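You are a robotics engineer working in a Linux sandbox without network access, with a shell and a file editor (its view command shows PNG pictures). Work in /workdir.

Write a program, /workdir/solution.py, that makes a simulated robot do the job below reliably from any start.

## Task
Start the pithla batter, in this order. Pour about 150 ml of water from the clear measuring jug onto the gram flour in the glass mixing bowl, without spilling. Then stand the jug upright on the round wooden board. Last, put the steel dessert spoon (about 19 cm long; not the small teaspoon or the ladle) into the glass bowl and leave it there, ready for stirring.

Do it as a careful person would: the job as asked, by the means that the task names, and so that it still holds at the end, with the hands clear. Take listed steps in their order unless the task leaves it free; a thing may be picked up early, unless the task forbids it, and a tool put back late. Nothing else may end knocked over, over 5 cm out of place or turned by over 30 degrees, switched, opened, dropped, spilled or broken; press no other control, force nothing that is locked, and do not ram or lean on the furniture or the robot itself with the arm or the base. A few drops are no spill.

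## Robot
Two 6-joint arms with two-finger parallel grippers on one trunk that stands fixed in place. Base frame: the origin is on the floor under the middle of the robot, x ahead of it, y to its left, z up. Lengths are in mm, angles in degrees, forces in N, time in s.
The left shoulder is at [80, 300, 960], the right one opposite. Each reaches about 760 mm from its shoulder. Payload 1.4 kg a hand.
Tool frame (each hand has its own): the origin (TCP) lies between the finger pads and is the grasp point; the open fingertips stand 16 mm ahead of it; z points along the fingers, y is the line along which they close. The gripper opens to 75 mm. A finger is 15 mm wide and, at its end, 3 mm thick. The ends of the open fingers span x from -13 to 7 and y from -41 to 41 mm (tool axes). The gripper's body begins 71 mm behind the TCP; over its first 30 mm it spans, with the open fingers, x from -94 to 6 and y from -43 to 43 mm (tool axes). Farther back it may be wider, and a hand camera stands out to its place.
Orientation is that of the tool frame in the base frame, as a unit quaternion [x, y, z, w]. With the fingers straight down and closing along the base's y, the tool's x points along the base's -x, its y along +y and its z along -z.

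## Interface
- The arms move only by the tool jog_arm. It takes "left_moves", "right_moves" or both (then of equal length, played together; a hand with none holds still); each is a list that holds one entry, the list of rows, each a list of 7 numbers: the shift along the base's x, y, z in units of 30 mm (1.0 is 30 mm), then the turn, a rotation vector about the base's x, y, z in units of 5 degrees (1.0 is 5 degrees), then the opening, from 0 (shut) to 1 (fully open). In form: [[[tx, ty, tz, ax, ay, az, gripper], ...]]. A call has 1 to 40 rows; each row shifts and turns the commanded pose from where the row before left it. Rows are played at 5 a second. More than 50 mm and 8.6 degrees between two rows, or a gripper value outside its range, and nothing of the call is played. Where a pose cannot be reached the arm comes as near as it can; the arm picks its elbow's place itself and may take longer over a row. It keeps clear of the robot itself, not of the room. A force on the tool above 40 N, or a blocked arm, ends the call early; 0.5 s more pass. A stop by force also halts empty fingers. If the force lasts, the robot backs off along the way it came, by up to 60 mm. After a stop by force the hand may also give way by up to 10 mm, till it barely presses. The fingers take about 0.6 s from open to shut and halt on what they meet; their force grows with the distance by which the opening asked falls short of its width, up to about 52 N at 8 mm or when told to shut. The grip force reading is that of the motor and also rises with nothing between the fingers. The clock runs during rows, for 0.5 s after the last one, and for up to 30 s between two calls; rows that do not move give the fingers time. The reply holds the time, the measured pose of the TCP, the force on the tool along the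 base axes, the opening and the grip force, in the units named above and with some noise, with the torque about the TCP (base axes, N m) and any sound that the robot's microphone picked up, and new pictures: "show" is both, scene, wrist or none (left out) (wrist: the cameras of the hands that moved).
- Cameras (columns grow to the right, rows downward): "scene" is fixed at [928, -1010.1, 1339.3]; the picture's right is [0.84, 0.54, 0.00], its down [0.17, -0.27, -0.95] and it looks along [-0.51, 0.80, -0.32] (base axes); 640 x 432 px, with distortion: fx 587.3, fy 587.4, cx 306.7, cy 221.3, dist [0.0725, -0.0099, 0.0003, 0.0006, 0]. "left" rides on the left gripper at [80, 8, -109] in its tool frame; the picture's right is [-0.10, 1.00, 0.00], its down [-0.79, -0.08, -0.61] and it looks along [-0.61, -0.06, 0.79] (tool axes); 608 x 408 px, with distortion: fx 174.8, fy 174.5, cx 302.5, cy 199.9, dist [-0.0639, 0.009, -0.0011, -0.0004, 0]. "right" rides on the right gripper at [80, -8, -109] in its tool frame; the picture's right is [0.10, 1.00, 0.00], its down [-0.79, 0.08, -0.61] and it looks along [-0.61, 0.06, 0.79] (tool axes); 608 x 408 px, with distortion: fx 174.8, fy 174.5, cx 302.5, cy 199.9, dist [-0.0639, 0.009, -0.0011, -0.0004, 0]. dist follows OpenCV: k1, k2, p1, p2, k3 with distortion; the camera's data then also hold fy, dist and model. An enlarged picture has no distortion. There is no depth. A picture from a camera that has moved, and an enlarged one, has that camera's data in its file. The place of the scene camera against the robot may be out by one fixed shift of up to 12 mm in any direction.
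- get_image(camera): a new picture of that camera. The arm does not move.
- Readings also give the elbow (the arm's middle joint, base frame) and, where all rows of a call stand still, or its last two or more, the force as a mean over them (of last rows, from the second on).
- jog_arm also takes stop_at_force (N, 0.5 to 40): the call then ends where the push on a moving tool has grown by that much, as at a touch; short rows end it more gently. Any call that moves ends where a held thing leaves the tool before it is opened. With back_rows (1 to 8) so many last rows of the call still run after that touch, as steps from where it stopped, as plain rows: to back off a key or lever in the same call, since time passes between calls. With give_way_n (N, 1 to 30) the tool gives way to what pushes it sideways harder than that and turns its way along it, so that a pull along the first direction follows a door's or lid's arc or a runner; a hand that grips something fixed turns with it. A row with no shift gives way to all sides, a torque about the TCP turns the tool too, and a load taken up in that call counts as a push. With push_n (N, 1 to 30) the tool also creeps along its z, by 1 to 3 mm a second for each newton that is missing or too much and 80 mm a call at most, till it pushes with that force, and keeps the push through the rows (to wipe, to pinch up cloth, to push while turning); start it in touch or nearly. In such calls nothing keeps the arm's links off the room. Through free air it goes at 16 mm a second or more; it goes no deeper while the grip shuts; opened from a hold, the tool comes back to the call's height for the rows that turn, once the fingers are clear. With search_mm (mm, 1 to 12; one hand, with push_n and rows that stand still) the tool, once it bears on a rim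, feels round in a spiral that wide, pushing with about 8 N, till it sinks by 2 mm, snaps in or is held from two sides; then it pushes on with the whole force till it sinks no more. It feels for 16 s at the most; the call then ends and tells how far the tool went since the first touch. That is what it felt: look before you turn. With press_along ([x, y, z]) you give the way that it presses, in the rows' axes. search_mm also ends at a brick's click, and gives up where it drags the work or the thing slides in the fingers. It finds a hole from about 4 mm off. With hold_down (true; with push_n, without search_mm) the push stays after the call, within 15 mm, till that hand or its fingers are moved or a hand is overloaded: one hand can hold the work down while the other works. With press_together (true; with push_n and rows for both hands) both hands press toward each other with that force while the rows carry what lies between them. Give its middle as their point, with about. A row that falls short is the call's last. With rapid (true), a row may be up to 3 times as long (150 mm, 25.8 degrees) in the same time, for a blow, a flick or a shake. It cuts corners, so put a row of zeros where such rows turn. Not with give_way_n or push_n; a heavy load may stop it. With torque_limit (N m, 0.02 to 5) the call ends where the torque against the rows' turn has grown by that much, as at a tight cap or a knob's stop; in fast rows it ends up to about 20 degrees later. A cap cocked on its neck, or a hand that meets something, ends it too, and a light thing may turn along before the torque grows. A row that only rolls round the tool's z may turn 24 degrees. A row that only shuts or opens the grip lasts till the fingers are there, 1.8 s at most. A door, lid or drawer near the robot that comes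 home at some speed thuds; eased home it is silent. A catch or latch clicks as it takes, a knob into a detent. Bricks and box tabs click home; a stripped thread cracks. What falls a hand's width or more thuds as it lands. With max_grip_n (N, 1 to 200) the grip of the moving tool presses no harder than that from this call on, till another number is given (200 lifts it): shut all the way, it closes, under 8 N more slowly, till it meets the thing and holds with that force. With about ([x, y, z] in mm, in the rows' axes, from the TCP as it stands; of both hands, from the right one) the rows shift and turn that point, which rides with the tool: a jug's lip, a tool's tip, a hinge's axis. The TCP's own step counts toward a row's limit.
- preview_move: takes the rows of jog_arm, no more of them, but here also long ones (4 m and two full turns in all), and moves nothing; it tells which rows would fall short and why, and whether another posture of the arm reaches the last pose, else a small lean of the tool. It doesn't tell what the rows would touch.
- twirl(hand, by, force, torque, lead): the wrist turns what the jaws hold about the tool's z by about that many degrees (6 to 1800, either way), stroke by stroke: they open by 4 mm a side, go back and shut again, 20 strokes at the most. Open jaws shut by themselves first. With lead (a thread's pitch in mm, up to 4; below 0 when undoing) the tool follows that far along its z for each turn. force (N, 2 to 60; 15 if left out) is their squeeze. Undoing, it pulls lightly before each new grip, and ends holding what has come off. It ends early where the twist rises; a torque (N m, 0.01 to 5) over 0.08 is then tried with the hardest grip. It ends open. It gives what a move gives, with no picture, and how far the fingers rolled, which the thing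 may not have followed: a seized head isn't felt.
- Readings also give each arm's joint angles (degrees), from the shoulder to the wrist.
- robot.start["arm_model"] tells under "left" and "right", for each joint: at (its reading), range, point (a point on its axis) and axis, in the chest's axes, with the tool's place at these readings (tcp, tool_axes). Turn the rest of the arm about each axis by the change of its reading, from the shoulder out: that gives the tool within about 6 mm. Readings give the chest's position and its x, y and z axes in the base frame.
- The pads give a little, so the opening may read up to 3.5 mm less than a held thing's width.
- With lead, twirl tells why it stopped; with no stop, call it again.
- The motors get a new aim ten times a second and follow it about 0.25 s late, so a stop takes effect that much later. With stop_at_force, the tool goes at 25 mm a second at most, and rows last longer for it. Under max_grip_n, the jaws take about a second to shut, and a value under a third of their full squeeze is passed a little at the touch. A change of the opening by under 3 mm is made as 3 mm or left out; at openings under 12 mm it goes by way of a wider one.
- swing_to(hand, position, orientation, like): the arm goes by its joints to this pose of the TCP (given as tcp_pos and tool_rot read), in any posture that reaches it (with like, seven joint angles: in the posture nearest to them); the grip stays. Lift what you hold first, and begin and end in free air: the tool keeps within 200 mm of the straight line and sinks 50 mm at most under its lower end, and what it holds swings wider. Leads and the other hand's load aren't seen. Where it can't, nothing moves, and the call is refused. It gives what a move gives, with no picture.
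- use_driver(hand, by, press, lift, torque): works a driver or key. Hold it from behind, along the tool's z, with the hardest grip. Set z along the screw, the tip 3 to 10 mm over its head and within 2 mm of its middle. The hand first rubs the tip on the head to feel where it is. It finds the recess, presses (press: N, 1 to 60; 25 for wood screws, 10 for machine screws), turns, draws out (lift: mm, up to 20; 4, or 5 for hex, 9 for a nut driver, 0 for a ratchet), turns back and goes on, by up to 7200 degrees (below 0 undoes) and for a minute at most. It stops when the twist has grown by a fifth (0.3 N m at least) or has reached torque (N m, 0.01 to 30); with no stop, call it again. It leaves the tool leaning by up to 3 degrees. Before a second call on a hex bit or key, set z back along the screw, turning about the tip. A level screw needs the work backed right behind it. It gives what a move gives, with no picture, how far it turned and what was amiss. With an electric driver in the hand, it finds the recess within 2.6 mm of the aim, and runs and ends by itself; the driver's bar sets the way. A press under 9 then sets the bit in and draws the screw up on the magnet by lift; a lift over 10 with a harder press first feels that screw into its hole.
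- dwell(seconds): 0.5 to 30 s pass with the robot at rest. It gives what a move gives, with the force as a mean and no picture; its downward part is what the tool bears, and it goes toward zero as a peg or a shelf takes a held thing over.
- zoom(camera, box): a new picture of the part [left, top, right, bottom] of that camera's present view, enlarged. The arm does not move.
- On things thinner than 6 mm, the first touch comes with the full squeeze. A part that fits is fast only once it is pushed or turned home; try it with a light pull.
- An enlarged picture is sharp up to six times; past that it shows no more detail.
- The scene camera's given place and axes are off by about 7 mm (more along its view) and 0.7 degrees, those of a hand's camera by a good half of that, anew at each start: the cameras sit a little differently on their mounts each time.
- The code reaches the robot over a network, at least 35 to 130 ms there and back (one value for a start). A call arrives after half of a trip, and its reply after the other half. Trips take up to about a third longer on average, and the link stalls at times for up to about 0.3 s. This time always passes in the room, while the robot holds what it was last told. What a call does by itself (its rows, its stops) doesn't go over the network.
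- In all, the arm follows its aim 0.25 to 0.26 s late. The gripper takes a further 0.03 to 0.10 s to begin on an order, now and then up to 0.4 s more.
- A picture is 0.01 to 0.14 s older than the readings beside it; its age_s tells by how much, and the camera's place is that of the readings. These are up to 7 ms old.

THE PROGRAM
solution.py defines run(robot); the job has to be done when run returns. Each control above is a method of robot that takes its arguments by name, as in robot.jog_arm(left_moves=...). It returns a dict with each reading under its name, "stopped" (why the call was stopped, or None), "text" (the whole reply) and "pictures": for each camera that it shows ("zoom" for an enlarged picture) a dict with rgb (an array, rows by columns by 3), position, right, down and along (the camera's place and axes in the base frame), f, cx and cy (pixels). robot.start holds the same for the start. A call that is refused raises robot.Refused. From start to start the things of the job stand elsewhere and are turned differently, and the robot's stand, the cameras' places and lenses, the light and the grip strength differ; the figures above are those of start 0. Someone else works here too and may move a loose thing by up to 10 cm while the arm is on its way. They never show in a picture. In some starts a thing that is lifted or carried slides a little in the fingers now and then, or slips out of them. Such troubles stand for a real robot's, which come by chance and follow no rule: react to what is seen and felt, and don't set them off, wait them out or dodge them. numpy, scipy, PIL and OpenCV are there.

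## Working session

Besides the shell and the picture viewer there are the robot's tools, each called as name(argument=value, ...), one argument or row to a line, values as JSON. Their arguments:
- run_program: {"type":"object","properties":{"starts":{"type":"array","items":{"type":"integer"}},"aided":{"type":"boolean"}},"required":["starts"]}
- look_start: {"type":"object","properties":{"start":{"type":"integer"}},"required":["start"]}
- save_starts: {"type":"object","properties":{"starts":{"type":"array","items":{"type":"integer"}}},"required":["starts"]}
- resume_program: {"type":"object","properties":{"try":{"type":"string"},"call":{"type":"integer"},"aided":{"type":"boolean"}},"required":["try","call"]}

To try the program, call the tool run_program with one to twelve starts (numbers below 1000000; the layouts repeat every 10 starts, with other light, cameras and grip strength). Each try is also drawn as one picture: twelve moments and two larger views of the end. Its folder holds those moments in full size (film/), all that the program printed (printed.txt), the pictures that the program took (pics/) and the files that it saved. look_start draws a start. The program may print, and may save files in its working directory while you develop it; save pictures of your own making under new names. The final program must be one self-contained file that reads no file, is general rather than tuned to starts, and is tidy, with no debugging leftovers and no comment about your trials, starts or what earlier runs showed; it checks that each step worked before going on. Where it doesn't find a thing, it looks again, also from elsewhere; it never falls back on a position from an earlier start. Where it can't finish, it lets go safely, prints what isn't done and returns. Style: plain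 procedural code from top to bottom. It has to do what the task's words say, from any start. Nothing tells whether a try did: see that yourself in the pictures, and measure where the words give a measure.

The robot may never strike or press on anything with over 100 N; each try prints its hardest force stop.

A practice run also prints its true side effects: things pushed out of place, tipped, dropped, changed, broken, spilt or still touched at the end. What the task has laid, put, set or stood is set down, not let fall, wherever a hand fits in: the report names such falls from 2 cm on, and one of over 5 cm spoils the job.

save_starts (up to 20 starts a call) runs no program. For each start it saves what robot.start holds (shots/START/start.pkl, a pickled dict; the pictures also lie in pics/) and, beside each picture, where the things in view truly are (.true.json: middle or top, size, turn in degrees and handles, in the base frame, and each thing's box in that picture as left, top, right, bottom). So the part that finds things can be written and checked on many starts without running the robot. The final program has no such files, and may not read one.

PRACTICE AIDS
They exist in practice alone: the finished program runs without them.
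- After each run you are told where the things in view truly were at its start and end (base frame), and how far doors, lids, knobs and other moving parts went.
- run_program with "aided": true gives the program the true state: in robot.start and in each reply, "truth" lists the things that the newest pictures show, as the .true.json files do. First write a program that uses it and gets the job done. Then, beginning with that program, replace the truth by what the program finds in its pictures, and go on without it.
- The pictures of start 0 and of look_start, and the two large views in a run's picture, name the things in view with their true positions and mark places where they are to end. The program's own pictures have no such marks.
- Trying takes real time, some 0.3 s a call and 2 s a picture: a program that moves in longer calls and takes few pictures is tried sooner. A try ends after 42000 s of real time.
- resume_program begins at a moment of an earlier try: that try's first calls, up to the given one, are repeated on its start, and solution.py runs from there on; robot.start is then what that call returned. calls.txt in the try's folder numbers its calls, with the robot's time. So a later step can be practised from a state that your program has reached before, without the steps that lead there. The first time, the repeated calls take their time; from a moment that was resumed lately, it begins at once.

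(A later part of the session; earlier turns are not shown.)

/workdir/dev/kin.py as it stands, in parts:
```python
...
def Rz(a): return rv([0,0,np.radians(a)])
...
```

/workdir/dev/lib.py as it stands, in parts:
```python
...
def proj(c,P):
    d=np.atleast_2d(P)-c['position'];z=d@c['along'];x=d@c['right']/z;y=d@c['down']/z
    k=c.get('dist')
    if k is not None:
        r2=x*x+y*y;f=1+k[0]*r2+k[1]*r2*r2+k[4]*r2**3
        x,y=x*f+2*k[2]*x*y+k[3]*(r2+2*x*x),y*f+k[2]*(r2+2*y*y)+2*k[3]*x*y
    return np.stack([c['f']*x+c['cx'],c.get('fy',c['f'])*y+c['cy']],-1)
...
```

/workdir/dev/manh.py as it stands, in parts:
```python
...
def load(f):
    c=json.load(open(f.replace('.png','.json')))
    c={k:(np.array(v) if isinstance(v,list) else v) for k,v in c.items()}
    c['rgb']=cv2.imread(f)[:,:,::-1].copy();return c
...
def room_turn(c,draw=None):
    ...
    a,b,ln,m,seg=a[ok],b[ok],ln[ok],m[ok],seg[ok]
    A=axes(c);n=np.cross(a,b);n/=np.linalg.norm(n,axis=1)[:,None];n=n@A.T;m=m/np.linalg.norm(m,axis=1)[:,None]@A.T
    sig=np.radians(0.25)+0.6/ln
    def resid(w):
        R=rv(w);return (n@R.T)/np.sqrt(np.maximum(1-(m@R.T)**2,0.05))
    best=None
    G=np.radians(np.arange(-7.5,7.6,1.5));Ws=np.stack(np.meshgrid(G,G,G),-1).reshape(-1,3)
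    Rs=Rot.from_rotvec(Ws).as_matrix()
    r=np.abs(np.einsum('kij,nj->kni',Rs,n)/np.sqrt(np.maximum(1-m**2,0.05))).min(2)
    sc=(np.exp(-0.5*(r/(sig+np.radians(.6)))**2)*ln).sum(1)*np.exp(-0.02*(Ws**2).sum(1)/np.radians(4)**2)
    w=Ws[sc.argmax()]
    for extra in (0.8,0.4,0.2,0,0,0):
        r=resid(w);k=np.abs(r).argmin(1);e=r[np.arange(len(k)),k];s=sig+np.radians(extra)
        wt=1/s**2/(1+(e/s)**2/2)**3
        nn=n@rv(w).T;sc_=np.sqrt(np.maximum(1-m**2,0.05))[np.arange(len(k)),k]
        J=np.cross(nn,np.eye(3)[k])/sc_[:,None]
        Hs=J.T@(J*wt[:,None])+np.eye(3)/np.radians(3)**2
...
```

run_program(
  starts=[20,21,22,23,24,25,26,28,29],
  aided=true,
)

```text
start 20: the program ran to its end; ended at 45 s after 36 calls; force stops 0; side effects: none; picture: runs/008_start20/film.png
truly, at the start (base frame, mm): measuring jug middle [533.0, -189.0, 922.0], turned 88.0 degrees; glass mixing bowl middle [466.0, 46.0, 890.0], turned 10.0 degrees; round rolling board middle [512.0, -496.0, 861.0], turned 132.0 degrees; spoon middle [522.0, 350.0, 859.0], turned 158.0 degrees; spice box lid middle [745.0, 403.0, 857.0], turned -90.0 degrees; big burner knob middle [656.0, -440.0, 906.0], turned to 0.0 degrees (shut 0.0, open 170.0); kitchen scale tare button middle [682.0, 594.0, 869.0], slid to -0.0 (shut 0.0, open 2.0); chopped onion bowl middle [800.0, 193.0, 868.0], turned -90.0 degrees; pot cupboard drawer middle [670.0, -140.0, 726.0], slid to 0.0 (shut 0.0, open 575.0); top brown cabinet drawer middle [671.0, 600.0, 728.0], slid to 0.0 (shut 0.0, open 575.0); chopped green chilli bowl middle [795.0, 98.0, 868.0], turned -90.0 degrees
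truly, at the end (base frame, mm): measuring jug middle [533.0, -189.0, 922.0], turned 88.0 degrees; glass mixing bowl middle [466.0, 46.0, 890.0], turned 10.0 degrees; round rolling board middle [512.0, -496.0, 861.0], turned 132.0 degrees; spoon middle [522.0, 350.0, 859.0], turned 158.0 degrees; teaspoon middle [728.0, 208.0, 857.0], turned 88.0 degrees; spice box lid middle [745.0, 403.0, 857.0], turned -90.0 degrees; kitchen scale tare button middle [682.0, 594.0, 869.0], slid to -0.0 (shut 0.0, open 2.0); chopped onion bowl middle [800.0, 193.0, 868.0], turned -90.0 degrees; chopped green chilli bowl middle [795.0, 98.0, 868.0], turned -90.0 degrees; top brown cabinet drawer middle [671.0, 600.0, 728.0], slid to 0.0 (shut 0.0, open 575.0); cumin seed cup middle [903.0, 417.0, 868.0], turned -90.0 degrees; kitchen scale middle [765.0, 653.0, 859.0], turned -87.0 degrees; coriander powder cup middle [922.0, 356.0, 868.0], turned -90.0 degrees
truly, parts that move: big burner knob turns from 0 (shut) to 170 (open) degrees: 0 at the start, 0 to 0 on the way, 0 at the end; kitchen scale tare button slides from 0 (shut) to 2 (open) mm: -0 at the start, -0 to -0 on the way, -0 at the end; pot cupboard drawer slides from 0 (shut) to 575 (open) mm: 0 at the start, 0 to 0 on the way, 0 at the end; top brown cabinet drawer slides from 0 (shut) to 575 (open) mm: 0 at the start, 0 to 0 on the way, 0 at the end

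start 21: the program ran to its end; ended at 42 s after 33 calls; force stops 0; side effects: none; picture: runs/008_start21/film.png
truly, at the start (base frame, mm): measuring jug middle [582.0, -15.0, 922.0], turned -77.0 degrees; glass mixing bowl middle [570.0, 201.0, 890.0], turned -8.0 degrees; round rolling board middle [602.0, -325.0, 861.0], turned -130.0 degrees; spoon middle [586.0, 401.0, 859.0], turned -46.0 degrees; teaspoon middle [775.0, 315.0, 857.0], turned 88.0 degrees; big burner knob middle [756.0, -440.0, 906.0], turned to 0.0 degrees (shut 0.0, open 170.0); pot cupboard drawer middle [770.0, -140.0, 726.0], slid to 0.0 (shut 0.0, open 575.0); spice box lid middle [792.0, 510.0, 857.0], turned -90.0 degrees; ladle middle [747.0, 100.0, 894.0], turned -86.0 degrees
truly, at the end (base frame, mm): measuring jug middle [582.0, -15.0, 922.0], turned -77.0 degrees; glass mixing bowl middle [570.0, 201.0, 890.0], turned -8.0 degrees; round rolling board middle [602.0, -325.0, 861.0], turned -130.0 degrees; spoon middle [586.0, 401.0, 859.0], turned -46.0 degrees; teaspoon middle [775.0, 315.0, 857.0], turned 88.0 degrees; spice box lid middle [792.0, 510.0, 857.0], turned -90.0 degrees; chopped onion bowl middle [847.0, 300.0, 868.0], turned -90.0 degrees; chopped green chilli bowl middle [842.0, 205.0, 868.0], turned -90.0 degrees; kitchen scale tare button middle [729.0, 701.0, 869.0], slid to -0.0 (shut 0.0, open 2.0); top brown cabinet drawer middle [771.0, 600.0, 728.0], slid to 0.0 (shut 0.0, open 575.0); chopped coriander bowl middle [852.0, 110.0, 868.0], turned -90.0 degrees; ladle middle [747.0, 100.0, 894.0], turned -86.0 degrees; cumin seed cup middle [950.0, 524.0, 868.0], turned -90.0 degrees; coriander powder cup middle [969.0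, 463.0, 868.0], turned -90.0 degrees
truly, parts that move: big burner knob turns from 0 (shut) to 170 (open) degrees: 0 at the start, 0 to 0 on the way, 0 at the end; pot cupboard drawer slides from 0 (shut) to 575 (open) mm: 0 at the start, 0 to 0 on the way, 0 at the end; kitchen scale tare button slides from 0 (shut) to 2 (open) mm: -0 at the start, -0 to -0 on the way, -0 at the end; top brown cabinet drawer slides from 0 (shut) to 575 (open) mm: 0 at the start, 0 to 0 on the way, 0 at the end

start 22: the program ran to its end; ended at 48 s after 39 calls; force stops 0; side effects: none; picture: runs/008_start22/film.png
truly, at the start (base frame, mm): measuring jug middle [488.0, -65.0, 922.0], turned 32.0 degrees; glass mixing bowl middle [494.0, 151.0, 890.0], turned 94.0 degrees; round rolling board middle [522.0, -372.0, 861.0], turned 122.0 degrees; spoon middle [494.0, 457.0, 859.0], turned -129.0 degrees; big burner knob middle [656.0, -440.0, 906.0], turned to 0.0 degrees (shut 0.0, open 170.0); pot cupboard drawer middle [670.0, -140.0, 726.0], slid to 0.0 (shut 0.0, open 575.0); teaspoon middle [685.0, 315.0, 857.0], turned 88.0 degrees; ladle middle [657.0, 100.0, 894.0], turned -86.0 degrees; spice box lid middle [702.0, 510.0, 857.0], turned -90.0 degrees
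truly, at the end (base frame, mm): measuring jug middle [488.0, -65.0, 922.0], turned 32.0 degrees; glass mixing bowl middle [494.0, 151.0, 890.0], turned 94.0 degrees; round rolling board middle [522.0, -372.0, 861.0], turned 122.0 degrees; spoon middle [494.0, 457.0, 859.0], turned -129.0 degrees; teaspoon middle [685.0, 315.0, 857.0], turned 88.0 degrees; spice box lid middle [702.0, 510.0, 857.0], turned -90.0 degrees; kitchen scale tare button middle [639.0, 701.0, 869.0], slid to -0.0 (shut 0.0, open 2.0); chopped onion bowl middle [757.0, 300.0, 868.0], turned -90.0 degrees; top brown cabinet drawer middle [671.0, 600.0, 728.0], slid to 0.0 (shut 0.0, open 575.0); chopped green chilli bowl middle [752.0, 205.0, 868.0], turned -90.0 degrees; cumin seed cup middle [860.0, 524.0, 868.0], turned -90.0 degrees; kitchen scale middle [722.0, 760.0, 859.0], turned -87.0 degrees; coriander powder cup middle [879.0, 463.0, 868.0], turned -90.0 degrees
truly, parts that move: big burner knob turns from 0 (shut) to 170 (open) degrees: 0 at the start, 0 to 0 on the way, 0 at the end; pot cupboard drawer slides from 0 (shut) to 575 (open) mm: 0 at the start, 0 to 0 on the way, 0 at the end; kitchen scale tare button slides from 0 (shut) to 2 (open) mm: -0 at the start, -0 to -0 on the way, -0 at the end; top brown cabinet drawer slides from 0 (shut) to 575 (open) mm: 0 at the start, 0 to 0 on the way, 0 at the end

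start 23: the program ran to its end; ended at 43 s after 36 calls; force stops 0; side effects: none; picture: runs/008_start23/film.png
truly, at the start (base frame, mm): measuring jug middle [458.0, 25.0, 922.0], turned 14.0 degrees; glass mixing bowl middle [481.0, 271.0, 890.0], turned 1.0 degrees; round rolling board middle [484.0, -246.0, 861.0], turned 82.0 degrees; spoon middle [476.0, 510.0, 859.0], turned 130.0 degrees; big burner knob middle [656.0, -390.0, 906.0], turned to 0.0 degrees (shut 0.0, open 170.0); teaspoon middle [677.0, 365.0, 857.0], turned 88.0 degrees; ladle middle [649.0, 150.0, 894.0], turned -86.0 degrees; chopped green chilli bowl middle [744.0, 255.0, 868.0], turned -90.0 degrees; chopped onion bowl middle [749.0, 350.0, 868.0], turned -90.0 degrees; pot cupboard drawer middle [670.0, -90.0, 726.0], slid to 0.0 (shut 0.0, open 575.0)
truly, at the end (base frame, mm): measuring jug middle [458.0, 25.0, 922.0], turned 14.0 degrees; glass mixing bowl middle [481.0, 271.0, 890.0], turned 1.0 degrees; round rolling board middle [484.0, -246.0, 861.0], turned 82.0 degrees; spoon middle [476.0, 510.0, 859.0], turned 130.0 degrees; teaspoon middle [677.0, 365.0, 857.0], turned 88.0 degrees; spice box lid middle [694.0, 560.0, 857.0], turned -90.0 degrees; chopped onion bowl middle [749.0, 350.0, 868.0], turned -90.0 degrees; top brown cabinet drawer middle [671.0, 650.0, 728.0], slid to 0.0 (shut 0.0, open 575.0); chopped green chilli bowl middle [744.0, 255.0, 868.0], turned -90.0 degrees; cumin seed cup middle [852.0, 574.0, 868.0], turned -90.0 degrees; kitchen scale middle [714.0, 810.0, 859.0], turned -87.0 degrees; coriander powder cup middle [871.0, 513.0, 868.0], turned -90.0 degrees; big burner knob middle [656.0, -390.0, 906.0], turned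 to 0.0 degrees (shut 0.0, open 170.0)
truly, parts that move: big burner knob turns from 0 (shut) to 170 (open) degrees: 0 at the start, 0 to 0 on the way, 0 at the end; pot cupboard drawer slides from 0 (shut) to 575 (open) mm: 0 at the start, 0 to 0 on the way, 0 at the end; kitchen scale tare button slides from 0 (shut) to 2 (open) mm: -0 at the start, -0 to -0 on the way, -0 at the end; top brown cabinet drawer slides from 0 (shut) to 575 (open) mm: 0 at the start, 0 to 0 on the way, 0 at the end

start 24: the program ran to its end; ended at 47 s after 39 calls; force stops 0; side effects: none; picture: runs/008_start24/film.png
truly, at the start (base frame, mm): measuring jug middle [436.0, -158.0, 922.0], turned -175.0 degrees; glass mixing bowl middle [455.0, 92.0, 890.0], turned 152.0 degrees; round rolling board middle [461.0, -502.0, 861.0], turned -175.0 degrees; spoon middle [407.0, 274.0, 859.0], turned -1.0 degrees; big burner knob middle [606.0, -440.0, 906.0], turned to 0.0 degrees (shut 0.0, open 170.0); teaspoon middle [678.0, 185.0, 857.0], turned 88.0 degrees; spice box lid middle [695.0, 380.0, 857.0], turned -90.0 degrees; pot cupboard drawer middle [620.0, -140.0, 726.0], slid to 0.0 (shut 0.0, open 575.0); ladle middle [650.0, -30.0, 894.0], turned -86.0 degrees; kitchen scale tare button middle [632.0, 571.0, 869.0], slid to -0.0 (shut 0.0, open 2.0); chopped onion bowl middle [750.0, 170.0, 868.0], turned -90.0 degrees; top brown cabinet drawer middle [621.0, 600.0, 728.0], slid to 0.0 (shut 0.0, open 575.0); chopped green chilli bowl middle [745.0, 75.0, 868.0], turned -90.0 degrees; big burner pan support middle [795.0, -440.0, 964.0], turned -90.0 degrees; steel kadai pan middle [795.0, -440.0, 1036.0], turned -65.0 degrees
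truly, at the end (base frame, mm): measuring jug middle [436.0, -158.0, 922.0], turned -175.0 degrees; glass mixing bowl middle [455.0, 92.0, 890.0], turned 152.0 degrees; round rolling board middle [461.0, -502.0, 861.0], turned -175.0 degrees; spoon middle [407.0, 274.0, 859.0], turned -1.0 degrees; teaspoon middle [678.0, 185.0, 857.0], turned 88.0 degrees; spice box lid middle [695.0, 380.0, 857.0], turned -90.0 degrees; chopped onion bowl middle [750.0, 170.0, 868.0], turned -90.0 degrees; kitchen scale tare button middle [632.0, 571.0, 869.0], slid to -0.0 (shut 0.0, open 2.0); big burner knob middle [606.0, -440.0, 906.0], turned to 0.0 degrees (shut 0.0, open 170.0); chopped green chilli bowl middle [745.0, 75.0, 868.0], turned -90.0 degrees
truly, parts that move: big burner knob turns from 0 (shut) to 170 (open) degrees: 0 at the start, 0 to 0 on the way, 0 at the end; pot cupboard drawer slides from 0 (shut) to 575 (open) mm: 0 at the start, 0 to 0 on the way, 0 at the end; kitchen scale tare button slides from 0 (shut) to 2 (open) mm: -0 at the start, -0 to -0 on the way, -0 at the end; top brown cabinet drawer slides from 0 (shut) to 575 (open) mm: 0 at the start, 0 to 0 on the way, 0 at the end

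start 25: the program ran to its end; ended at 47 s after 39 calls; force stops 0; side effects: none; picture: runs/008_start25/film.png
truly, at the start (base frame, mm): measuring jug middle [485.0, 5.0, 922.0], turned -15.0 degrees; glass mixing bowl middle [453.0, 234.0, 890.0], turned 97.0 degrees; round rolling board middle [503.0, -381.0, 861.0], turned -49.0 degrees; spoon middle [479.0, 517.0, 859.0], turned 81.0 degrees; teaspoon middle [678.0, 353.0, 857.0], turned 88.0 degrees; big burner knob middle [606.0, -440.0, 906.0], turned to 0.0 degrees (shut 0.0, open 170.0); top brown cabinet drawer middle [621.0, 600.0, 728.0], slid to 0.0 (shut 0.0, open 575.0); spice box lid middle [695.0, 548.0, 857.0], turned -90.0 degrees; pot cupboard drawer middle [620.0, -140.0, 726.0], slid to 0.0 (shut 0.0, open 575.0); chopped onion bowl middle [750.0, 338.0, 868.0], turned -90.0 degrees; chopped green chilli bowl middle [745.0, 243.0, 868.0], turned -90.0 degrees; kitchen scale tare button middle [632.0, 739.0, 869.0], slid to -0.0 (shut 0.0, open 2.0); second brown cabinet drawer middle [621.0, 600.0, 584.0], slid to 0.0 (shut 0.0, open 575.0); ladle middle [650.0, 138.0, 894.0], turned -86.0 degrees
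truly, at the end (base frame, mm): measuring jug middle [485.0, 5.0, 922.0], turned -15.0 degrees; glass mixing bowl middle [453.0, 234.0, 890.0], turned 97.0 degrees; round rolling board middle [503.0, -381.0, 861.0], turned -49.0 degrees; spoon middle [479.0, 517.0, 859.0], turned 81.0 degrees; spice box lid middle [695.0, 548.0, 857.0], turned -90.0 degrees; teaspoon middle [678.0, 353.0, 857.0], turned 88.0 degrees; kitchen scale tare button middle [632.0, 739.0, 869.0], slid to -0.0 (shut 0.0, open 2.0); chopped onion bowl middle [750.0, 338.0, 868.0], turned -90.0 degrees; big burner knob middle [606.0, -440.0, 906.0], turned to 0.0 degrees (shut 0.0, open 170.0); chopped green chilli bowl middle [745.0, 243.0, 868.0], turned -90.0 degrees; kitchen scale middle [715.0, 798.0, 859.0], turned -87.0 degrees; cumin seed cup middle [853.0, 562.0, 868.0], turned -90.0 degrees; coriander powder cup middle [872.0, 501.0, 868.0], turned -90.0 degrees; second brown cabinet drawer middle [621.0, 600.0, 584.0], slid to 0.0 (shut 0.0, open 575.0)
truly, parts that move: big burner knob turns from 0 (shut) to 170 (open) degrees: 0 at the start, 0 to 0 on the way, 0 at the end; top brown cabinet drawer slides from 0 (shut) to 575 (open) mm: 0 at the start, 0 to 0 on the way, 0 at the end; pot cupboard drawer slides from 0 (shut) to 575 (open) mm: 0 at the start, 0 to 0 on the way, 0 at the end; kitchen scale tare button slides from 0 (shut) to 2 (open) mm: -0 at the start, -0 to -0 on the way, -0 at the end; second brown cabinet drawer slides from 0 (shut) to 575 (open) mm: 0 at the start, 0 to 0 on the way, 0 at the end

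start 26: the program ran to its end; ended at 37 s after 30 calls; force stops 0; side effects: none; picture: runs/008_start26/film.png
truly, at the start (base frame, mm): measuring jug middle [601.0, -129.0, 922.0], turned -158.0 degrees; glass mixing bowl middle [570.0, 99.0, 890.0], turned -21.0 degrees; round rolling board middle [599.0, -405.0, 861.0], turned 146.0 degrees; spoon middle [606.0, 358.0, 859.0], turned -26.0 degrees; big burner knob middle [756.0, -340.0, 906.0], turned to 0.0 degrees (shut 0.0, open 170.0); teaspoon middle [828.0, 234.0, 857.0], turned 88.0 degrees
truly, at the end (base frame, mm): measuring jug middle [601.0, -129.0, 922.0], turned -158.0 degrees; glass mixing bowl middle [570.0, 99.0, 890.0], turned -21.0 degrees; round rolling board middle [599.0, -405.0, 861.0], turned 146.0 degrees; spoon middle [606.0, 358.0, 859.0], turned -26.0 degrees; teaspoon middle [828.0, 234.0, 857.0], turned 88.0 degrees; spice box lid middle [845.0, 429.0, 857.0], turned -90.0 degrees; kitchen scale tare button middle [782.0, 620.0, 869.0], slid to -0.0 (shut 0.0, open 2.0); chopped onion bowl middle [900.0, 219.0, 868.0], turned -90.0 degrees; chopped green chilli bowl middle [895.0, 124.0, 868.0], turned -90.0 degrees; cumin seed cup middle [1003.0, 443.0, 868.0], turned -90.0 degrees
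truly, parts that move: big burner knob turns from 0 (shut) to 170 (open) degrees: 0 at the start, 0 to 0 on the way, 0 at the end; small burner knob turns from 0 (shut) to 170 (open) degrees: 0 at the start, 0 to 0 on the way, 0 at the end; pot cupboard drawer slides from 0 (shut) to 575 (open) mm: 0 at the start, 0 to 0 on the way, 0 at the end; kitchen scale tare button slides from 0 (shut) to 2 (open) mm: -0 at the start, -0 to -0 on the way, -0 at the end

start 28: the program ran to its end; ended at 38 s after 33 calls; force stops 0; side effects: none; picture: runs/008_start28/film.png
truly, at the start (base frame, mm): measuring jug middle [524.0, -254.0, 922.0], turned -8.0 degrees; glass mixing bowl middle [493.0, -66.0, 890.0], turned 4.0 degrees; round rolling board middle [550.0, -539.0, 861.0], turned -22.0 degrees; spoon middle [490.0, 102.0, 859.0], turned 24.0 degrees; kitchen scale tare button middle [682.0, 477.0, 869.0], slid to -0.0 (shut 0.0, open 2.0); teaspoon middle [728.0, 91.0, 857.0], turned 88.0 degrees; big burner knob middle [656.0, -490.0, 906.0], turned to 0.0 degrees (shut 0.0, open 170.0); top brown cabinet drawer middle [671.0, 550.0, 728.0], slid to 0.0 (shut 0.0, open 575.0); pot cupboard drawer middle [670.0, -190.0, 726.0], slid to 0.0 (shut 0.0, open 575.0); ladle middle [700.0, -124.0, 894.0], turned -86.0 degrees; kitchen scale middle [765.0, 536.0, 859.0], turned -87.0 degrees
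truly, at the end (base frame, mm): measuring jug middle [524.0, -254.0, 922.0], turned -8.0 degrees; glass mixing bowl middle [493.0, -66.0, 890.0], turned 4.0 degrees; round rolling board middle [550.0, -539.0, 861.0], turned -22.0 degrees; spoon middle [490.0, 102.0, 859.0], turned 24.0 degrees; teaspoon middle [728.0, 91.0, 857.0], turned 88.0 degrees; chopped onion bowl middle [800.0, 76.0, 868.0], turned -90.0 degrees; spice box lid middle [745.0, 286.0, 857.0], turned -90.0 degrees; chopped green chilli bowl middle [795.0, -19.0, 868.0], turned -90.0 degrees; ladle middle [700.0, -124.0, 894.0], turned -86.0 degrees; chopped coriander bowl middle [805.0, -114.0, 868.0], turned -90.0 degrees; pot cupboard drawer middle [670.0, -190.0, 726.0], slid to 0.0 (shut 0.0, open 575.0); kitchen scale tare button middle [682.0, 477.0, 869.0], slid to -0.0 (shut 0.0, open 2.0)
truly, parts that move: kitchen scale tare button slides from 0 (shut) to 2 (open) mm: -0 at the start, -0 to -0 on the way, -0 at the end; big burner knob turns from 0 (shut) to 170 (open) degrees: 0 at the start, 0 to 0 on the way, 0 at the end; top brown cabinet drawer slides from 0 (shut) to 575 (open) mm: 0 at the start, 0 to 0 on the way, 0 at the end; pot cupboard drawer slides from 0 (shut) to 575 (open) mm: 0 at the start, 0 to 0 on the way, 0 at the end; small burner knob turns from 0 (shut) to 170 (open) degrees: 0 at the start, 0 to 0 on the way, 0 at the end

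start 29: the program ran to its end; ended at 46 s after 39 calls; force stops 0; side effects: none; picture: runs/008_start29/film.png
truly, at the start (base frame, mm): measuring jug middle [444.0, -58.0, 922.0], turned 88.0 degrees; glass mixing bowl middle [456.0, 169.0, 890.0], turned -6.0 degrees; round rolling board middle [518.0, -317.0, 861.0], turned 119.0 degrees; spoon middle [447.0, 447.0, 859.0], turned -60.0 degrees; teaspoon middle [663.0, 315.0, 857.0], turned 88.0 degrees; big burner knob middle [656.0, -440.0, 906.0], turned to 0.0 degrees (shut 0.0, open 170.0); pot cupboard drawer middle [670.0, -140.0, 726.0], slid to 0.0 (shut 0.0, open 575.0); chopped onion bowl middle [735.0, 300.0, 868.0], turned -90.0 degrees; spice box lid middle [680.0, 510.0, 857.0], turned -90.0 degrees; ladle middle [635.0, 100.0, 894.0], turned -86.0 degrees; chopped green chilli bowl middle [730.0, 205.0, 868.0], turned -90.0 degrees
truly, at the end (base frame, mm): measuring jug middle [444.0, -58.0, 922.0], turned 88.0 degrees; glass mixing bowl middle [456.0, 169.0, 890.0], turned -6.0 degrees; round rolling board middle [518.0, -317.0, 861.0], turned 119.0 degrees; spoon middle [447.0, 447.0, 859.0], turned -60.0 degrees; teaspoon middle [663.0, 315.0, 857.0], turned 88.0 degrees; spice box lid middle [680.0, 510.0, 857.0], turned -90.0 degrees; kitchen scale tare button middle [617.0, 701.0, 869.0], slid to -0.0 (shut 0.0, open 2.0); chopped onion bowl middle [735.0, 300.0, 868.0], turned -90.0 degrees; top brown cabinet drawer middle [671.0, 600.0, 728.0], slid to 0.0 (shut 0.0, open 575.0); chopped green chilli bowl middle [730.0, 205.0, 868.0], turned -90.0 degrees; cumin seed cup middle [838.0, 524.0, 868.0], turned -90.0 degrees; coriander powder cup middle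 [857.0, 463.0, 868.0], turned -90.0 degrees; kitchen scale middle [700.0, 760.0, 859.0], turned -87.0 degrees
truly, parts that move: big burner knob turns from 0 (shut) to 170 (open) degrees: 0 at the start, 0 to 0 on the way, 0 at the end; pot cupboard drawer slides from 0 (shut) to 575 (open) mm: 0 at the start, 0 to 0 on the way, 0 at the end; kitchen scale tare button slides from 0 (shut) to 2 (open) mm: -0 at the start, -0 to -0 on the way, -0 at the end; top brown cabinet drawer slides from 0 (shut) to 575 (open) mm: 0 at the start, 0 to 0 on the way, 0 at the end
```

```bash
cd /workdir; cat runs/008*/log.txt; df -h . | tail -1; du -sh runs
```

```text
skip jugL0
skip bowlR
skip spoon0
skip bowlR
skip jugL0
skip bowlL
skip spoon0
skip jugL0
skip bowlL
/dev/vda        252G  1.8G   80G   3% /
385M	runs
```

```bash
cd /workdir
cd dev; cat > ds.py <<'E'
import pickle,glob,numpy as np,cv2
def data(pat='008'):
    for f in sorted(glob.glob(f'/workdir/runs/{pat}*/data.pkl')):
        s=int(f.split('start')[1].split('/')[0])
        for d in pickle.load(open(f,'rb')):
            d['start']=s;yield d
def sheet(ims,cols,name,sc=1.0):
    ims=[cv2.resize(i,None,fx=sc,fy=sc,interpolation=cv2.INTER_AREA) for i in ims]
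    h=max(i.shape[0] for i in ims);w=max(i.shape[1] for i in ims)
    M=np.zeros((h*((len(ims)+cols-1)//cols),w*cols,3),np.uint8)
    for k,i in enumerate(ims): M[h*(k//cols):h*(k//cols)+i.shape[0],w*(k%cols):w*(k%cols)+i.shape[1]]=i
    cv2.imwrite('/workdir/pics/'+name,M[:,:,::-1])
E
python3 - <<'E'
from ds import *
D=[d for d in data() if d['start'] in (22,26)]
ims=[]
for s in (22,26):
    g={d['tag']:d for d in D if d['start']==s}
    ims+=[g['surveyR']['wide']['rgb'],g['surveyR']['zooms'][1]['rgb'],g['surveyL']['zooms'][1]['rgb'],g['jugR0']['zooms'][0]['rgb'],g['jugR2']['zooms'][0]['rgb'],g['spoon1']['zooms'][0]['rgb']]
sheet([i[::-1,::-1] for i in ims],3,'m.png',0.8)
E
```

```text
(no output)
```

View /workdir/pics/m.png

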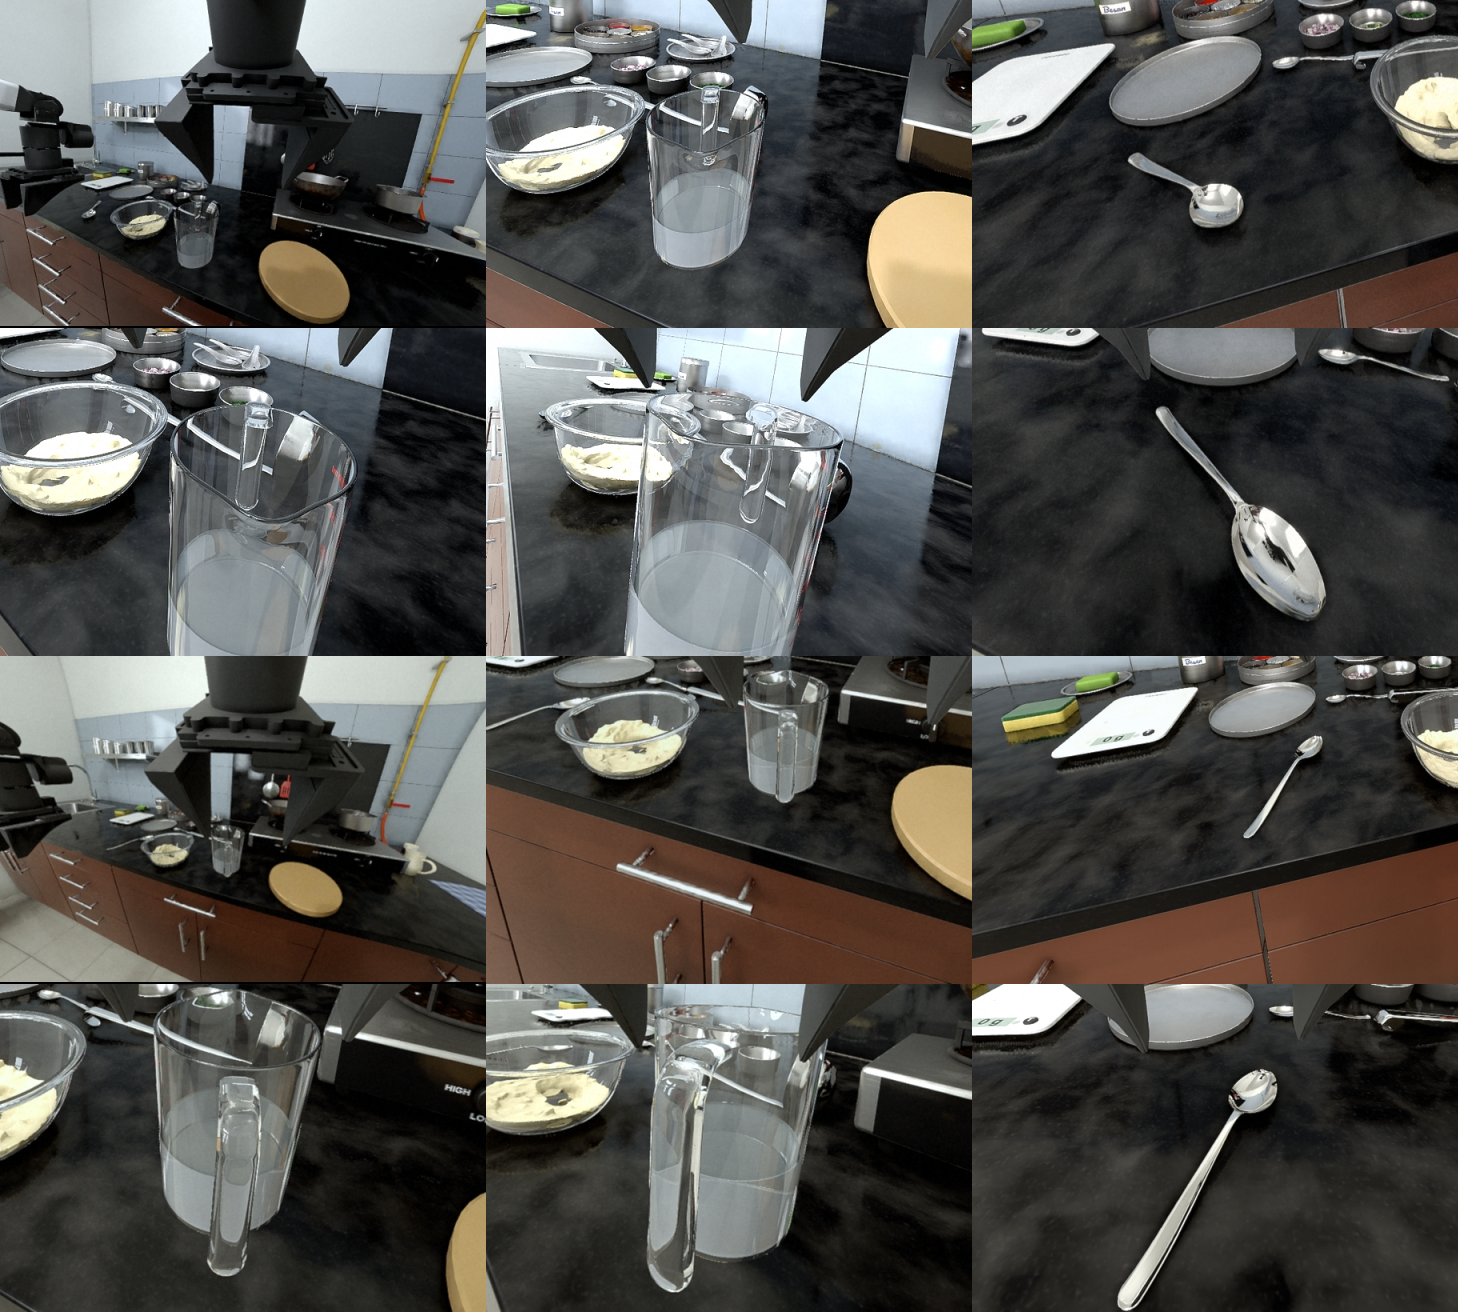

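```bash
cd /workdir/dev; cat > see.py <<'E'
import cv2
import numpy as np
from scipy.spatial.transform import Rotation
from kin import rv as turn_by, Rx, Ry, Rz

COUNTER = 850.0
UP = np.array([0.0, 0.0, 1.0])
JUG_RIM, JUG_FLOOR = 144.0, 3.0
BOWL_RIM, BOWL_RADIUS = 80.0, 92.0
BOARD_TOP, BOARD_RADIUS = 22.0, 115.0
TICKS = (19.0, 35.0, 50.3, 65.3, 79.4, 93.1, 106.3, 119.4)


def unit(v):
    return v / np.linalg.norm(v, axis=-1, keepdims=True)


def room_turn(picture):
    """The rotation vector that makes the straight edges in a wide picture level, square and plumb, and its weight matrix."""
    focal, middle = 260.0, np.array([550.0, 360.0])
    lens = np.array([[picture["f"], 0, picture["cx"]], [0, picture["fy"], picture["cy"]], [0, 0, 1]])
    flat = np.array([[focal, 0, middle[0]], [0, focal, middle[1]], [0, 0, 1]])
    map_x, map_y = cv2.initUndistortRectifyMap(lens, np.array(picture["dist"], float), None, flat, (1100, 720), cv2.CV_32FC1)
    grey = cv2.cvtColor(np.ascontiguousarray(picture["rgb"]), cv2.COLOR_RGB2GRAY).astype(np.float32)
    grey = np.clip(255 * (grey / max(np.percentile(grey, 98), 1)) ** 0.7, 0, 255).astype(np.uint8)
    straight = cv2.remap(grey, map_x, map_y, cv2.INTER_CUBIC, borderMode=cv2.BORDER_REPLICATE)
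    lines = cv2.createLineSegmentDetector(cv2.LSD_REFINE_STD, 0.8, 0.6, 1.0).detect(straight)[0]
    if lines is None:
        return np.zeros(3), np.zeros((3, 3))
    ends = np.concatenate([(lines.reshape(-1, 2, 2) - middle) / focal, np.ones((len(lines), 2, 1))], 2)
    mid = ends.mean(1)
    length = focal * np.linalg.norm(ends[:, 0] - ends[:, 1], axis=1)
    col, row = (mid[:, :2] * focal + middle).astype(int).clip(0, [1099, 719]).T
    inside = (np.abs(map_x[row, col] - grey.shape[1] / 2) < grey.shape[1] / 2 - 4) & (np.abs(map_y[row, col] - grey.shape[0] / 2) < grey.shape[0] / 2 - 4)
    on_gripper = (mid[:, 1] > -0.25) & (np.abs(mid[:, 0] - 0.03) < np.minimum(0.95, 0.67 + mid[:, 1]))
    keep = (length > 18) & inside & ~on_gripper
    axes = np.stack([picture["right"], picture["down"], picture["along"]])
    normal = unit(np.cross(ends[keep, 0], ends[keep, 1])) @ axes
    reach = np.sqrt(np.maximum(1 - (unit(mid[keep]) @ axes) ** 2, 0.05))
    length = length[keep]
    noise = np.radians(0.25) + 0.6 / length
    steps = np.radians(np.arange(-9, 9.1, 1.5))
    trials = np.stack(np.meshgrid(steps, steps, steps), -1).reshape(-1, 3)
    misfit = np.abs(np.einsum("kij,nj->kni", Rotation.from_rotvec(trials).as_matrix(), normal) / reach).min(2)
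    votes = (np.exp(-0.5 * (misfit / (noise + np.radians(0.6))) ** 2) * length).sum(1)
    turn = trials[np.argmax(votes * np.exp(-4 * (trials ** 2).sum(1)))]
    each, prior = np.arange(len(length)), np.eye(3) / np.radians(4) ** 2
    for slack in (0.8, 0.4, 0.2, 0, 0, 0):
        turned = normal @ turn_by(turn).T
        axis = np.abs(turned / reach).argmin(1)
        miss, spread = (turned / reach)[each, axis], noise + np.radians(slack)
        weight = 1 / spread ** 2 / (1 + (miss / spread) ** 2 / 2) ** 3
        slope = np.cross(turned, np.eye(3)[axis]) / reach[each, axis][:, None]
        sureness = slope.T @ (slope * weight[:, None])
        turn = turn - np.linalg.solve(sureness + prior, slope.T @ (weight * miss) + prior @ turn)
    return turn, sureness


def make_view(picture, position, axes):
    """A picture with the camera's corrected place, and the directions of its edges as doubled-angle vectors."""
    image = np.sqrt(cv2.GaussianBlur(picture["rgb"].astype(np.float32), (0, 0), 1.0) + 8)
    gx, gy = cv2.Sobel(image, cv2.CV_32F, 1, 0), cv2.Sobel(image, cv2.CV_32F, 0, 1)
    energy = (gx * gx + gy * gy).sum(2)
    edges = np.dstack([(gx * gx - gy * gy).sum(2), (2 * gx * gy).sum(2)]) / (energy + 3 * np.percentile(energy, 40) + 0.3)[..., None]
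    return {"rgb": picture["rgb"], "edges": edges.astype(np.float32), "position": position, "axes": axes,
            "f": picture["f"], "fy": picture.get("fy", picture["f"]), "cx": picture["cx"], "cy": picture["cy"], "dist": picture.get("dist")}


def project(view, points):
    local = (points - view["position"]) @ view["axes"]
    depth = np.maximum(local[..., 2], 1e-3)
    x, y = np.clip(local[..., 0] / depth, -3, 3), np.clip(local[..., 1] / depth, -3, 3)
    if view["dist"] is not None:
        k1, k2, p1, p2, _ = view["dist"]
        r2 = x * x + y * y
        gain = 1 + k1 * r2 + k2 * r2 * r2
        x, y = x * gain + 2 * p1 * x * y + p2 * (r2 + 2 * x * x), y * gain + p1 * (r2 + 2 * y * y) + 2 * p2 * x * y
    return np.stack([view["f"] * x + view["cx"], view["fy"] * y + view["cy"]], -1)


def sample(image, pixels):
    flat = pixels.reshape(-1, 2).astype(np.float32)
    padded = np.concatenate([flat, np.zeros((-len(flat) % 1024, 2), np.float32)]).reshape(-1, 1024, 2)
    values = cv2.remap(image, padded, None, cv2.INTER_LINEAR)
    return values.reshape((-1,) + image.shape[2:])[:len(flat)].reshape(pixels.shape[:-1] + image.shape[2:])


def edge_match(edges, pixels, along):
    """How well (-1 to 1) the picture's edges at these pixels run in the given directions."""
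    found = sample(edges, pixels)
    return found[..., 0] * (along[..., 1] ** 2 - along[..., 0] ** 2) - 2 * found[..., 1] * along[..., 0] * along[..., 1]


def outline_match(view, points, tangents, blur=0.0):
    edges = cv2.GaussianBlur(view["edges"], (0, 0), blur) if blur > 0.3 else view["edges"]
    pixels = project(view, points)
    return edge_match(edges, pixels, unit(project(view, points + tangents) - pixels + 1e-9))


def pixels_per_mm(view, point):
    return view["f"] / max((point - view["position"]) @ view["axes"][:, 2], 1.0)


def curve(points):
    """Points and tangents of a line through the given points."""
    return np.stack([points, unit(np.gradient(points, axis=-2))], -2)


def arc(radius, height, first=0.0, last=360.0, count=48):
    angle = np.radians(first + (last - first) * (np.arange(count) + 0.5) / count)
    return curve(np.stack(np.broadcast_arrays(radius * np.cos(angle), radius * np.sin(angle), height), -1))


def jug_wall(height):
    return 50.5 + 0.059 * height


def jug_body(eye, count=16):
    """The jug's two sides and the near half of its foot as seen from eye, in the jug's frame (x toward the handle)."""
    facing = np.degrees(np.arctan2(eye[1], eye[0]))
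    half = np.degrees(np.arccos(min(jug_wall(eye[2]) / max(np.hypot(eye[0], eye[1]), 1), 0.95)))
    heights = np.linspace(6, 112, count)
    sides = [curve(np.outer(jug_wall(heights) - 0.5, Rz(facing + side * half)[:, 0]) + np.outer(heights, UP)) for side in (-1, 1)]
    return np.concatenate(sides + [arc(49.5, 1.5, facing - half, facing + half, count + 4)])


def jug_rim(count=72):
    from_spout = np.abs(360 * (np.arange(count) + 0.5) / count - 180)
    return arc(58.6 + 13.4 * np.exp(-(from_spout / 19) ** 1.7), JUG_RIM, count=count)


def jug_handle(eye):
    """The outline of the hook-shaped handle, a flat bar, as seen from eye."""
    spine = np.array([[x, 0, z] for x, z in [(64, 131), (71, 131), (78, 131), (85, 128.5), (91, 122), (94.5, 114)] + [(94.5, z) for z in np.linspace(105, 38, 10)]])
    along = unit(np.gradient(spine, axis=0))
    across = unit(np.cross(along, eye - spine))
    flat = np.cross(along, [0, 1, 0])
    wide, thick = 11.0 * across[:, 1:2], 5.5 * (across * flat).sum(1, keepdims=True)
    offset = (wide * [0, 11.0, 0] + 5.5 * thick * flat) / np.hypot(wide, thick)
    angle = np.radians(np.linspace(20, 160, 5))[:, None]
    end = spine[-1] + offset[-1] * np.cos(angle) - 10 * UP * np.sin(angle)
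    return np.concatenate([curve(spine + offset), curve(spine - offset), curve(end)])


def jug_ticks():
    return np.concatenate([arc(jug_wall(z), z, -111.5, -94 if k % 2 else -101.5, 5 if k % 2 else 3) for k, z in enumerate(TICKS)])


def jug_outline(eye):
    return np.concatenate([jug_rim(), jug_body(eye, 20), jug_handle(eye), jug_ticks()])


def bowl_outline(eye):
    return np.concatenate([arc(91.0, 78.0), arc(85.0, 79.0)])


def board_outline(eye):
    facing = np.degrees(np.arctan2(eye[1], eye[0]))
    return np.concatenate([arc(113.5, 21.0, facing + 80, facing + 280, 36), arc(114.0, 1.0, facing - 70, facing + 70, 20)])


def place_outline(view, outline, pose):
    position, frame = pose
    shape = outline((view["position"] - position) @ frame)
    return position + shape[:, 0] @ frame.T, shape[:, 1] @ frame.T


def fit_outline(view, outline, pose, freedom, widths=(4, 3, 2, 1.5, 1, 0.7, 0.5, 0.5), pivot=70.0):
    """Draws the outline at pose onto the picture's edges. Freedom: how far it may shift (mm) and turn (degrees) on each axis."""
    position, frame = pose
    spread = np.concatenate([freedom[:3], np.radians(freedom[3:])]) + 1e-6
    moved = np.zeros(6)
    for width in widths:
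        points, tangents = place_outline(view, outline, (position, frame))
        centre = position + pivot * frame[:, 2]
        pixels = project(view, points)
        along = unit(project(view, points + tangents) - pixels + 1e-9)
        normal = along[:, ::-1] * [-1, 1]
        pull = np.stack([((project(view, points + axis) - pixels) * normal).sum(1) for axis in np.eye(3)], 1)
        slope = np.concatenate([pull, np.cross(points - centre, pull)], 1)
        sigma = max(width * pixels_per_mm(view, centre), 1.2)
        offsets = np.linspace(-3.5, 3.5, 43) * sigma
        profile = np.maximum(edge_match(view["edges"], pixels[:, None] + offsets[:, None] * normal[:, None], along[:, None]), 0) ** 3
        step = np.zeros(6)
        for _ in range(6):
            support = profile * np.exp(-0.5 * ((offsets - (slope @ step)[:, None]) / sigma) ** 2)
            total = support.sum(1) + 1e-9
            weight = total / (total + 2.0) / sigma ** 2
            step = np.linalg.solve(slope.T @ (slope * weight[:, None]) + np.diag(spread ** -2),
                                   slope.T @ (weight * (support @ offsets) / total) - moved / spread ** 2)
        moved += step
        frame = turn_by(step[3:]) @ frame
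        position = centre + step[:3] - pivot * frame[:, 2]
    return (position, frame), outline_match(view, *place_outline(view, outline, (position, frame))).mean()


def grid_around(centre, half_x, half_y, step):
    x, y = np.meshgrid(np.arange(-half_x, half_x + 1e-6, step), np.arange(-half_y, half_y + 1e-6, step))
    return np.stack([x.ravel() + centre[0], y.ravel() + centre[1], np.full(x.size, COUNTER)], 1)


def round_match(view, outline, places, blur_mm):
    """How well a round thing's outline matches when it stands at each of the places."""
    middle = places.mean(0)
    to_eye = view["position"] - places
    shape = outline(np.array([np.linalg.norm((view["position"] - middle)[:2]), 0, to_eye[0, 2]]))
    frames = Rotation.from_rotvec(np.outer(np.arctan2(to_eye[:, 1], to_eye[:, 0]), UP)).as_matrix().transpose(0, 2, 1)
    return outline_match(view, places[:, None] + shape[:, 0] @ frames, shape[:, 1] @ frames, blur_mm * pixels_per_mm(view, middle)).mean(1)


def best_places(places, scores, count, apart):
    chosen, scores = [], scores.copy()
    for _ in range(count):
        chosen.append(places[scores.argmax()])
        scores[np.linalg.norm(places - chosen[-1], axis=1) < apart] = -np.inf
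    return chosen


def redness(view):
    image = cv2.GaussianBlur(view["rgb"].astype(np.float32), (0, 0), 0.8)
    red = (image[..., 0] - image[..., 1] - np.abs(image[..., 1] - image[..., 2])) / (image.sum(2) + 60)
    red = np.clip(red - cv2.medianBlur(red, 5) * 0 - cv2.GaussianBlur(red, (0, 0), 6), 0, 0.05) / 0.05
    return red


def jug_in_view(view, near, half_x, half_y):
    """The best match (pose, score) of the standing jug within the given range."""
    places = grid_around(near, half_x, half_y, 4.0)
    scores = round_match(view, lambda eye: np.concatenate([arc(58.6, JUG_RIM, count=40), jug_body(eye, 10)]), places, 1.8)
    fits = []
    for place in best_places(places, scores, 4, 12):
        (place, _), _ = fit_outline(view, lambda eye: np.concatenate([arc(58.6, JUG_RIM, count=60), jug_body(eye)]), (place, np.eye(3)), (8, 8, 6, .3, .3, 0), (3, 2, 1.5, 1))
        yaws = np.arange(0, 360, 4.0)
        shapes = [place_outline(view, jug_outline, (place, Rz(yaw))) for yaw in yaws]
        match = outline_match(view, np.array([s[0] for s in shapes]), np.array([s[1] for s in shapes]), 1.0 * pixels_per_mm(view, place)).mean(1)
        for yaw in best_places(yaws[:, None], match, 3, 14):
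            fits.append(fit_outline(view, jug_outline, (place, Rz(yaw[0])), (8, 8, 6, .3, .3, 6), (2, 1.5, 1, 0.7, 0.5)))
    return sorted(fits, key=lambda fit: -fit[1])
E
cat > t_jug.py <<'E'
from see import *; from ds import *; import time,sys
np.set_printoptions(precision=1,suppress=True,linewidth=170)
def views(d):
    c=d['wide'];w,H=room_turn(c);A=turn_by(w)@np.stack([c['right'],c['down'],c['along']],1)
    return w,[make_view(z,c['position'],A) for z in d['zooms']],make_view(c,c['position'],A)
def draw(v,outs):
    im=v['rgb'].copy()
    for o,pose in outs:
        for p in project(v,place_outline(v,o,pose)[0]): cv2.circle(im,(int(round(p[0]*8)),int(round(p[1]*8))),10,(0,255,0),-1,cv2.LINE_AA,3)
    return im[::-1,::-1]
def jugT(d):
    t=d['truth']['measuring jug'];return np.array(t['centre'])-Rz(t['yaw'])@[13.5,0,72],t['yaw']
def yawof(R): return np.degrees(np.arctan2(R[1,0],R[0,0]))
if __name__=='__main__':
  ims=[]
  for d in data():
    if d['tag'] not in ('surveyR','jugR0','jugR1','jugL0'): continue
    w,vs,wv=views(d);v=vs[-1];A,yaw=jugT(d);t=time.time()
    f=jug_in_view(v,A,100,100);(p,R),s=f[0]
    other=max([x[1] for x in f if abs((yawof(x[0][1])-yawof(R)+180)%360-180)>15]+[0])
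    print(d['start'],d['tag'],np.degrees(w),'dp',p-A,'dyaw %.0f'%((yawof(R)-yaw+180)%360-180),'s %.2f %.2f'%(s,other),'%.1fs'%(time.time()-t))
    if d['tag']=='jugR1': ims.append(draw(v,[(jug_outline,(p,R))]))
  sheet(ims,3,'m.png',0.8)
E
python3 t_jug.py
```

```text
20 surveyR [-1.5 -0.3  4. ] dp [-4.7  5.4  6.7] dyaw -79 s 0.65 0.64 0.7s
20 jugR0 [-1.6 -0.3  3.9] dp [-4.7  5.9  4.8] dyaw -1 s 0.68 0.63 0.7s
20 jugR1 [-2.6  1.2  4. ] dp [-1.2  8.5  4. ] dyaw -1 s 0.66 0.61 1.4s
21 surveyR [-2.9 -1.   5.2] dp [3.2 9.2 4.1] dyaw -1 s 0.69 0.68 1.1s
21 jugR0 [-3.  -1.7  5.3] dp [ 0.1 11.8  2.6] dyaw 2 s 0.72 0.61 0.7s
21 jugR1 [-4.  -0.1  4.8] dp [ 4.5 11.6  5.7] dyaw 1 s 0.77 0.65 1.0s
21 jugL0 [ 1.  -0.8  1.5] dp [7.1 1.8 4.1] dyaw 1 s 0.75 0.62 0.7s
22 surveyR [-1.1 -5.4  1.5] dp [ 6.5 -5.5 -2.7] dyaw -1 s 0.71 0.59 0.6s
22 jugR0 [ 0.1 -5.4  1.4] dp [ 7.4 -8.6 -2.8] dyaw -0 s 0.67 0.55 0.7s
22 jugR1 [ 0.4 -4.2  1.3] dp [  8.2 -12.5  -2. ] dyaw -35 s 0.56 0.55 0.8s
22 jugL0 [0.2 1.5 1.3] dp [-0.5 -1.3  5.3] dyaw -1 s 0.76 0.64 0.8s
23 surveyR [1.7 0.2 1.6] dp [3.8 1.8 3.4] dyaw -0 s 0.63 0.58 0.7s
23 jugR0 [0.7 1.  1.8] dp [0.9 4.  4.7] dyaw 1 s 0.64 0.58 0.7s
23 jugR1 [0.2 1.4 1.7] dp [1.7 3.8 4.9] dyaw -0 s 0.75 0.60 0.8s
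23 jugL0 [-0.7 -0.5  1.1] dp [0.1 4.1 3.4] dyaw 156 s 0.64 0.62 0.6s
24 surveyR [-2.2 -0.9  1.9] dp [ 5.4 -0.3  4.4] dyaw -0 s 0.57 0.56 0.6s
24 jugR0 [-2.3 -1.4  1.9] dp [2.5 3.8 4.6] dyaw 43 s 0.63 0.60 0.7s
24 jugR1 [-2.7 -0.5  1.8] dp [4.9 2.1 3.9] dyaw 0 s 0.64 0.61 0.7s
24 jugL0 [ 4.3  3.  -1.6] dp [-10.9 -17.2  -0.5] dyaw 3 s 0.56 0.55 0.7s
25 surveyR [ 3.4  1.2 -0.7] dp [ 8.4  1.4 -0. ] dyaw -102 s 0.63 0.62 0.6s
25 jugR0 [ 1.8  2.5 -0.4] dp [7.6 7.6 3.1] dyaw -2 s 0.67 0.56 0.6s
25 jugR1 [ 1.5  1.8 -0.2] dp [7.1 4.5 5.5] dyaw 2 s 0.59 0.59 1.2s
25 jugL0 [-3.  -2.4  1.7] dp [14.9  3.9  0.3] dyaw -1 s 0.64 0.59 1.0s
26 surveyR [-2.1  2.2  0. ] dp [-12.6  -0.5   5.6] dyaw 14 s 0.67 0.67 0.7s
26 jugR0 [-2.5  2.1 -0. ] dp [-8.7  0.8  4. ] dyaw 25 s 0.69 0.64 0.8s
26 jugR1 [-3.2  2.1 -0.2] dp [-8.   5.9  1.6] dyaw 1 s 0.77 0.58 0.7s
28 surveyR [ 0.8 -0.3 -3.1] dp [-5.9 -5.3  6.7] dyaw 0 s 0.77 0.66 0.7s
28 jugR0 [ 0.9 -0.  -3.1] dp [-4.1 -5.6  4.1] dyaw 0 s 0.74 0.62 0.8s
28 jugR1 [ 1.4 -1.6 -2.6] dp [-7.6 -2.4  4.3] dyaw -0 s 0.66 0.57 0.7s
29 surveyR [ 2.  -1.5  0.2] dp [ 5.1 -5.6  6.4] dyaw -1 s 0.70 0.64 0.9s
29 jugR0 [ 1.9 -0.6  0.2] dp [ 7.4 -6.2  5.8] dyaw -0 s 0.68 0.61 0.7s
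29 jugR1 [ 2.5 -0.3  0.3] dp [ 6.4 -7.5  6.5] dyaw -0 s 0.70 0.63 1.2s
29 jugL0 [1.6 2.  2.4] dp [3.4 0.5 5.1] dyaw -2 s 0.73 0.68 0.7s
```

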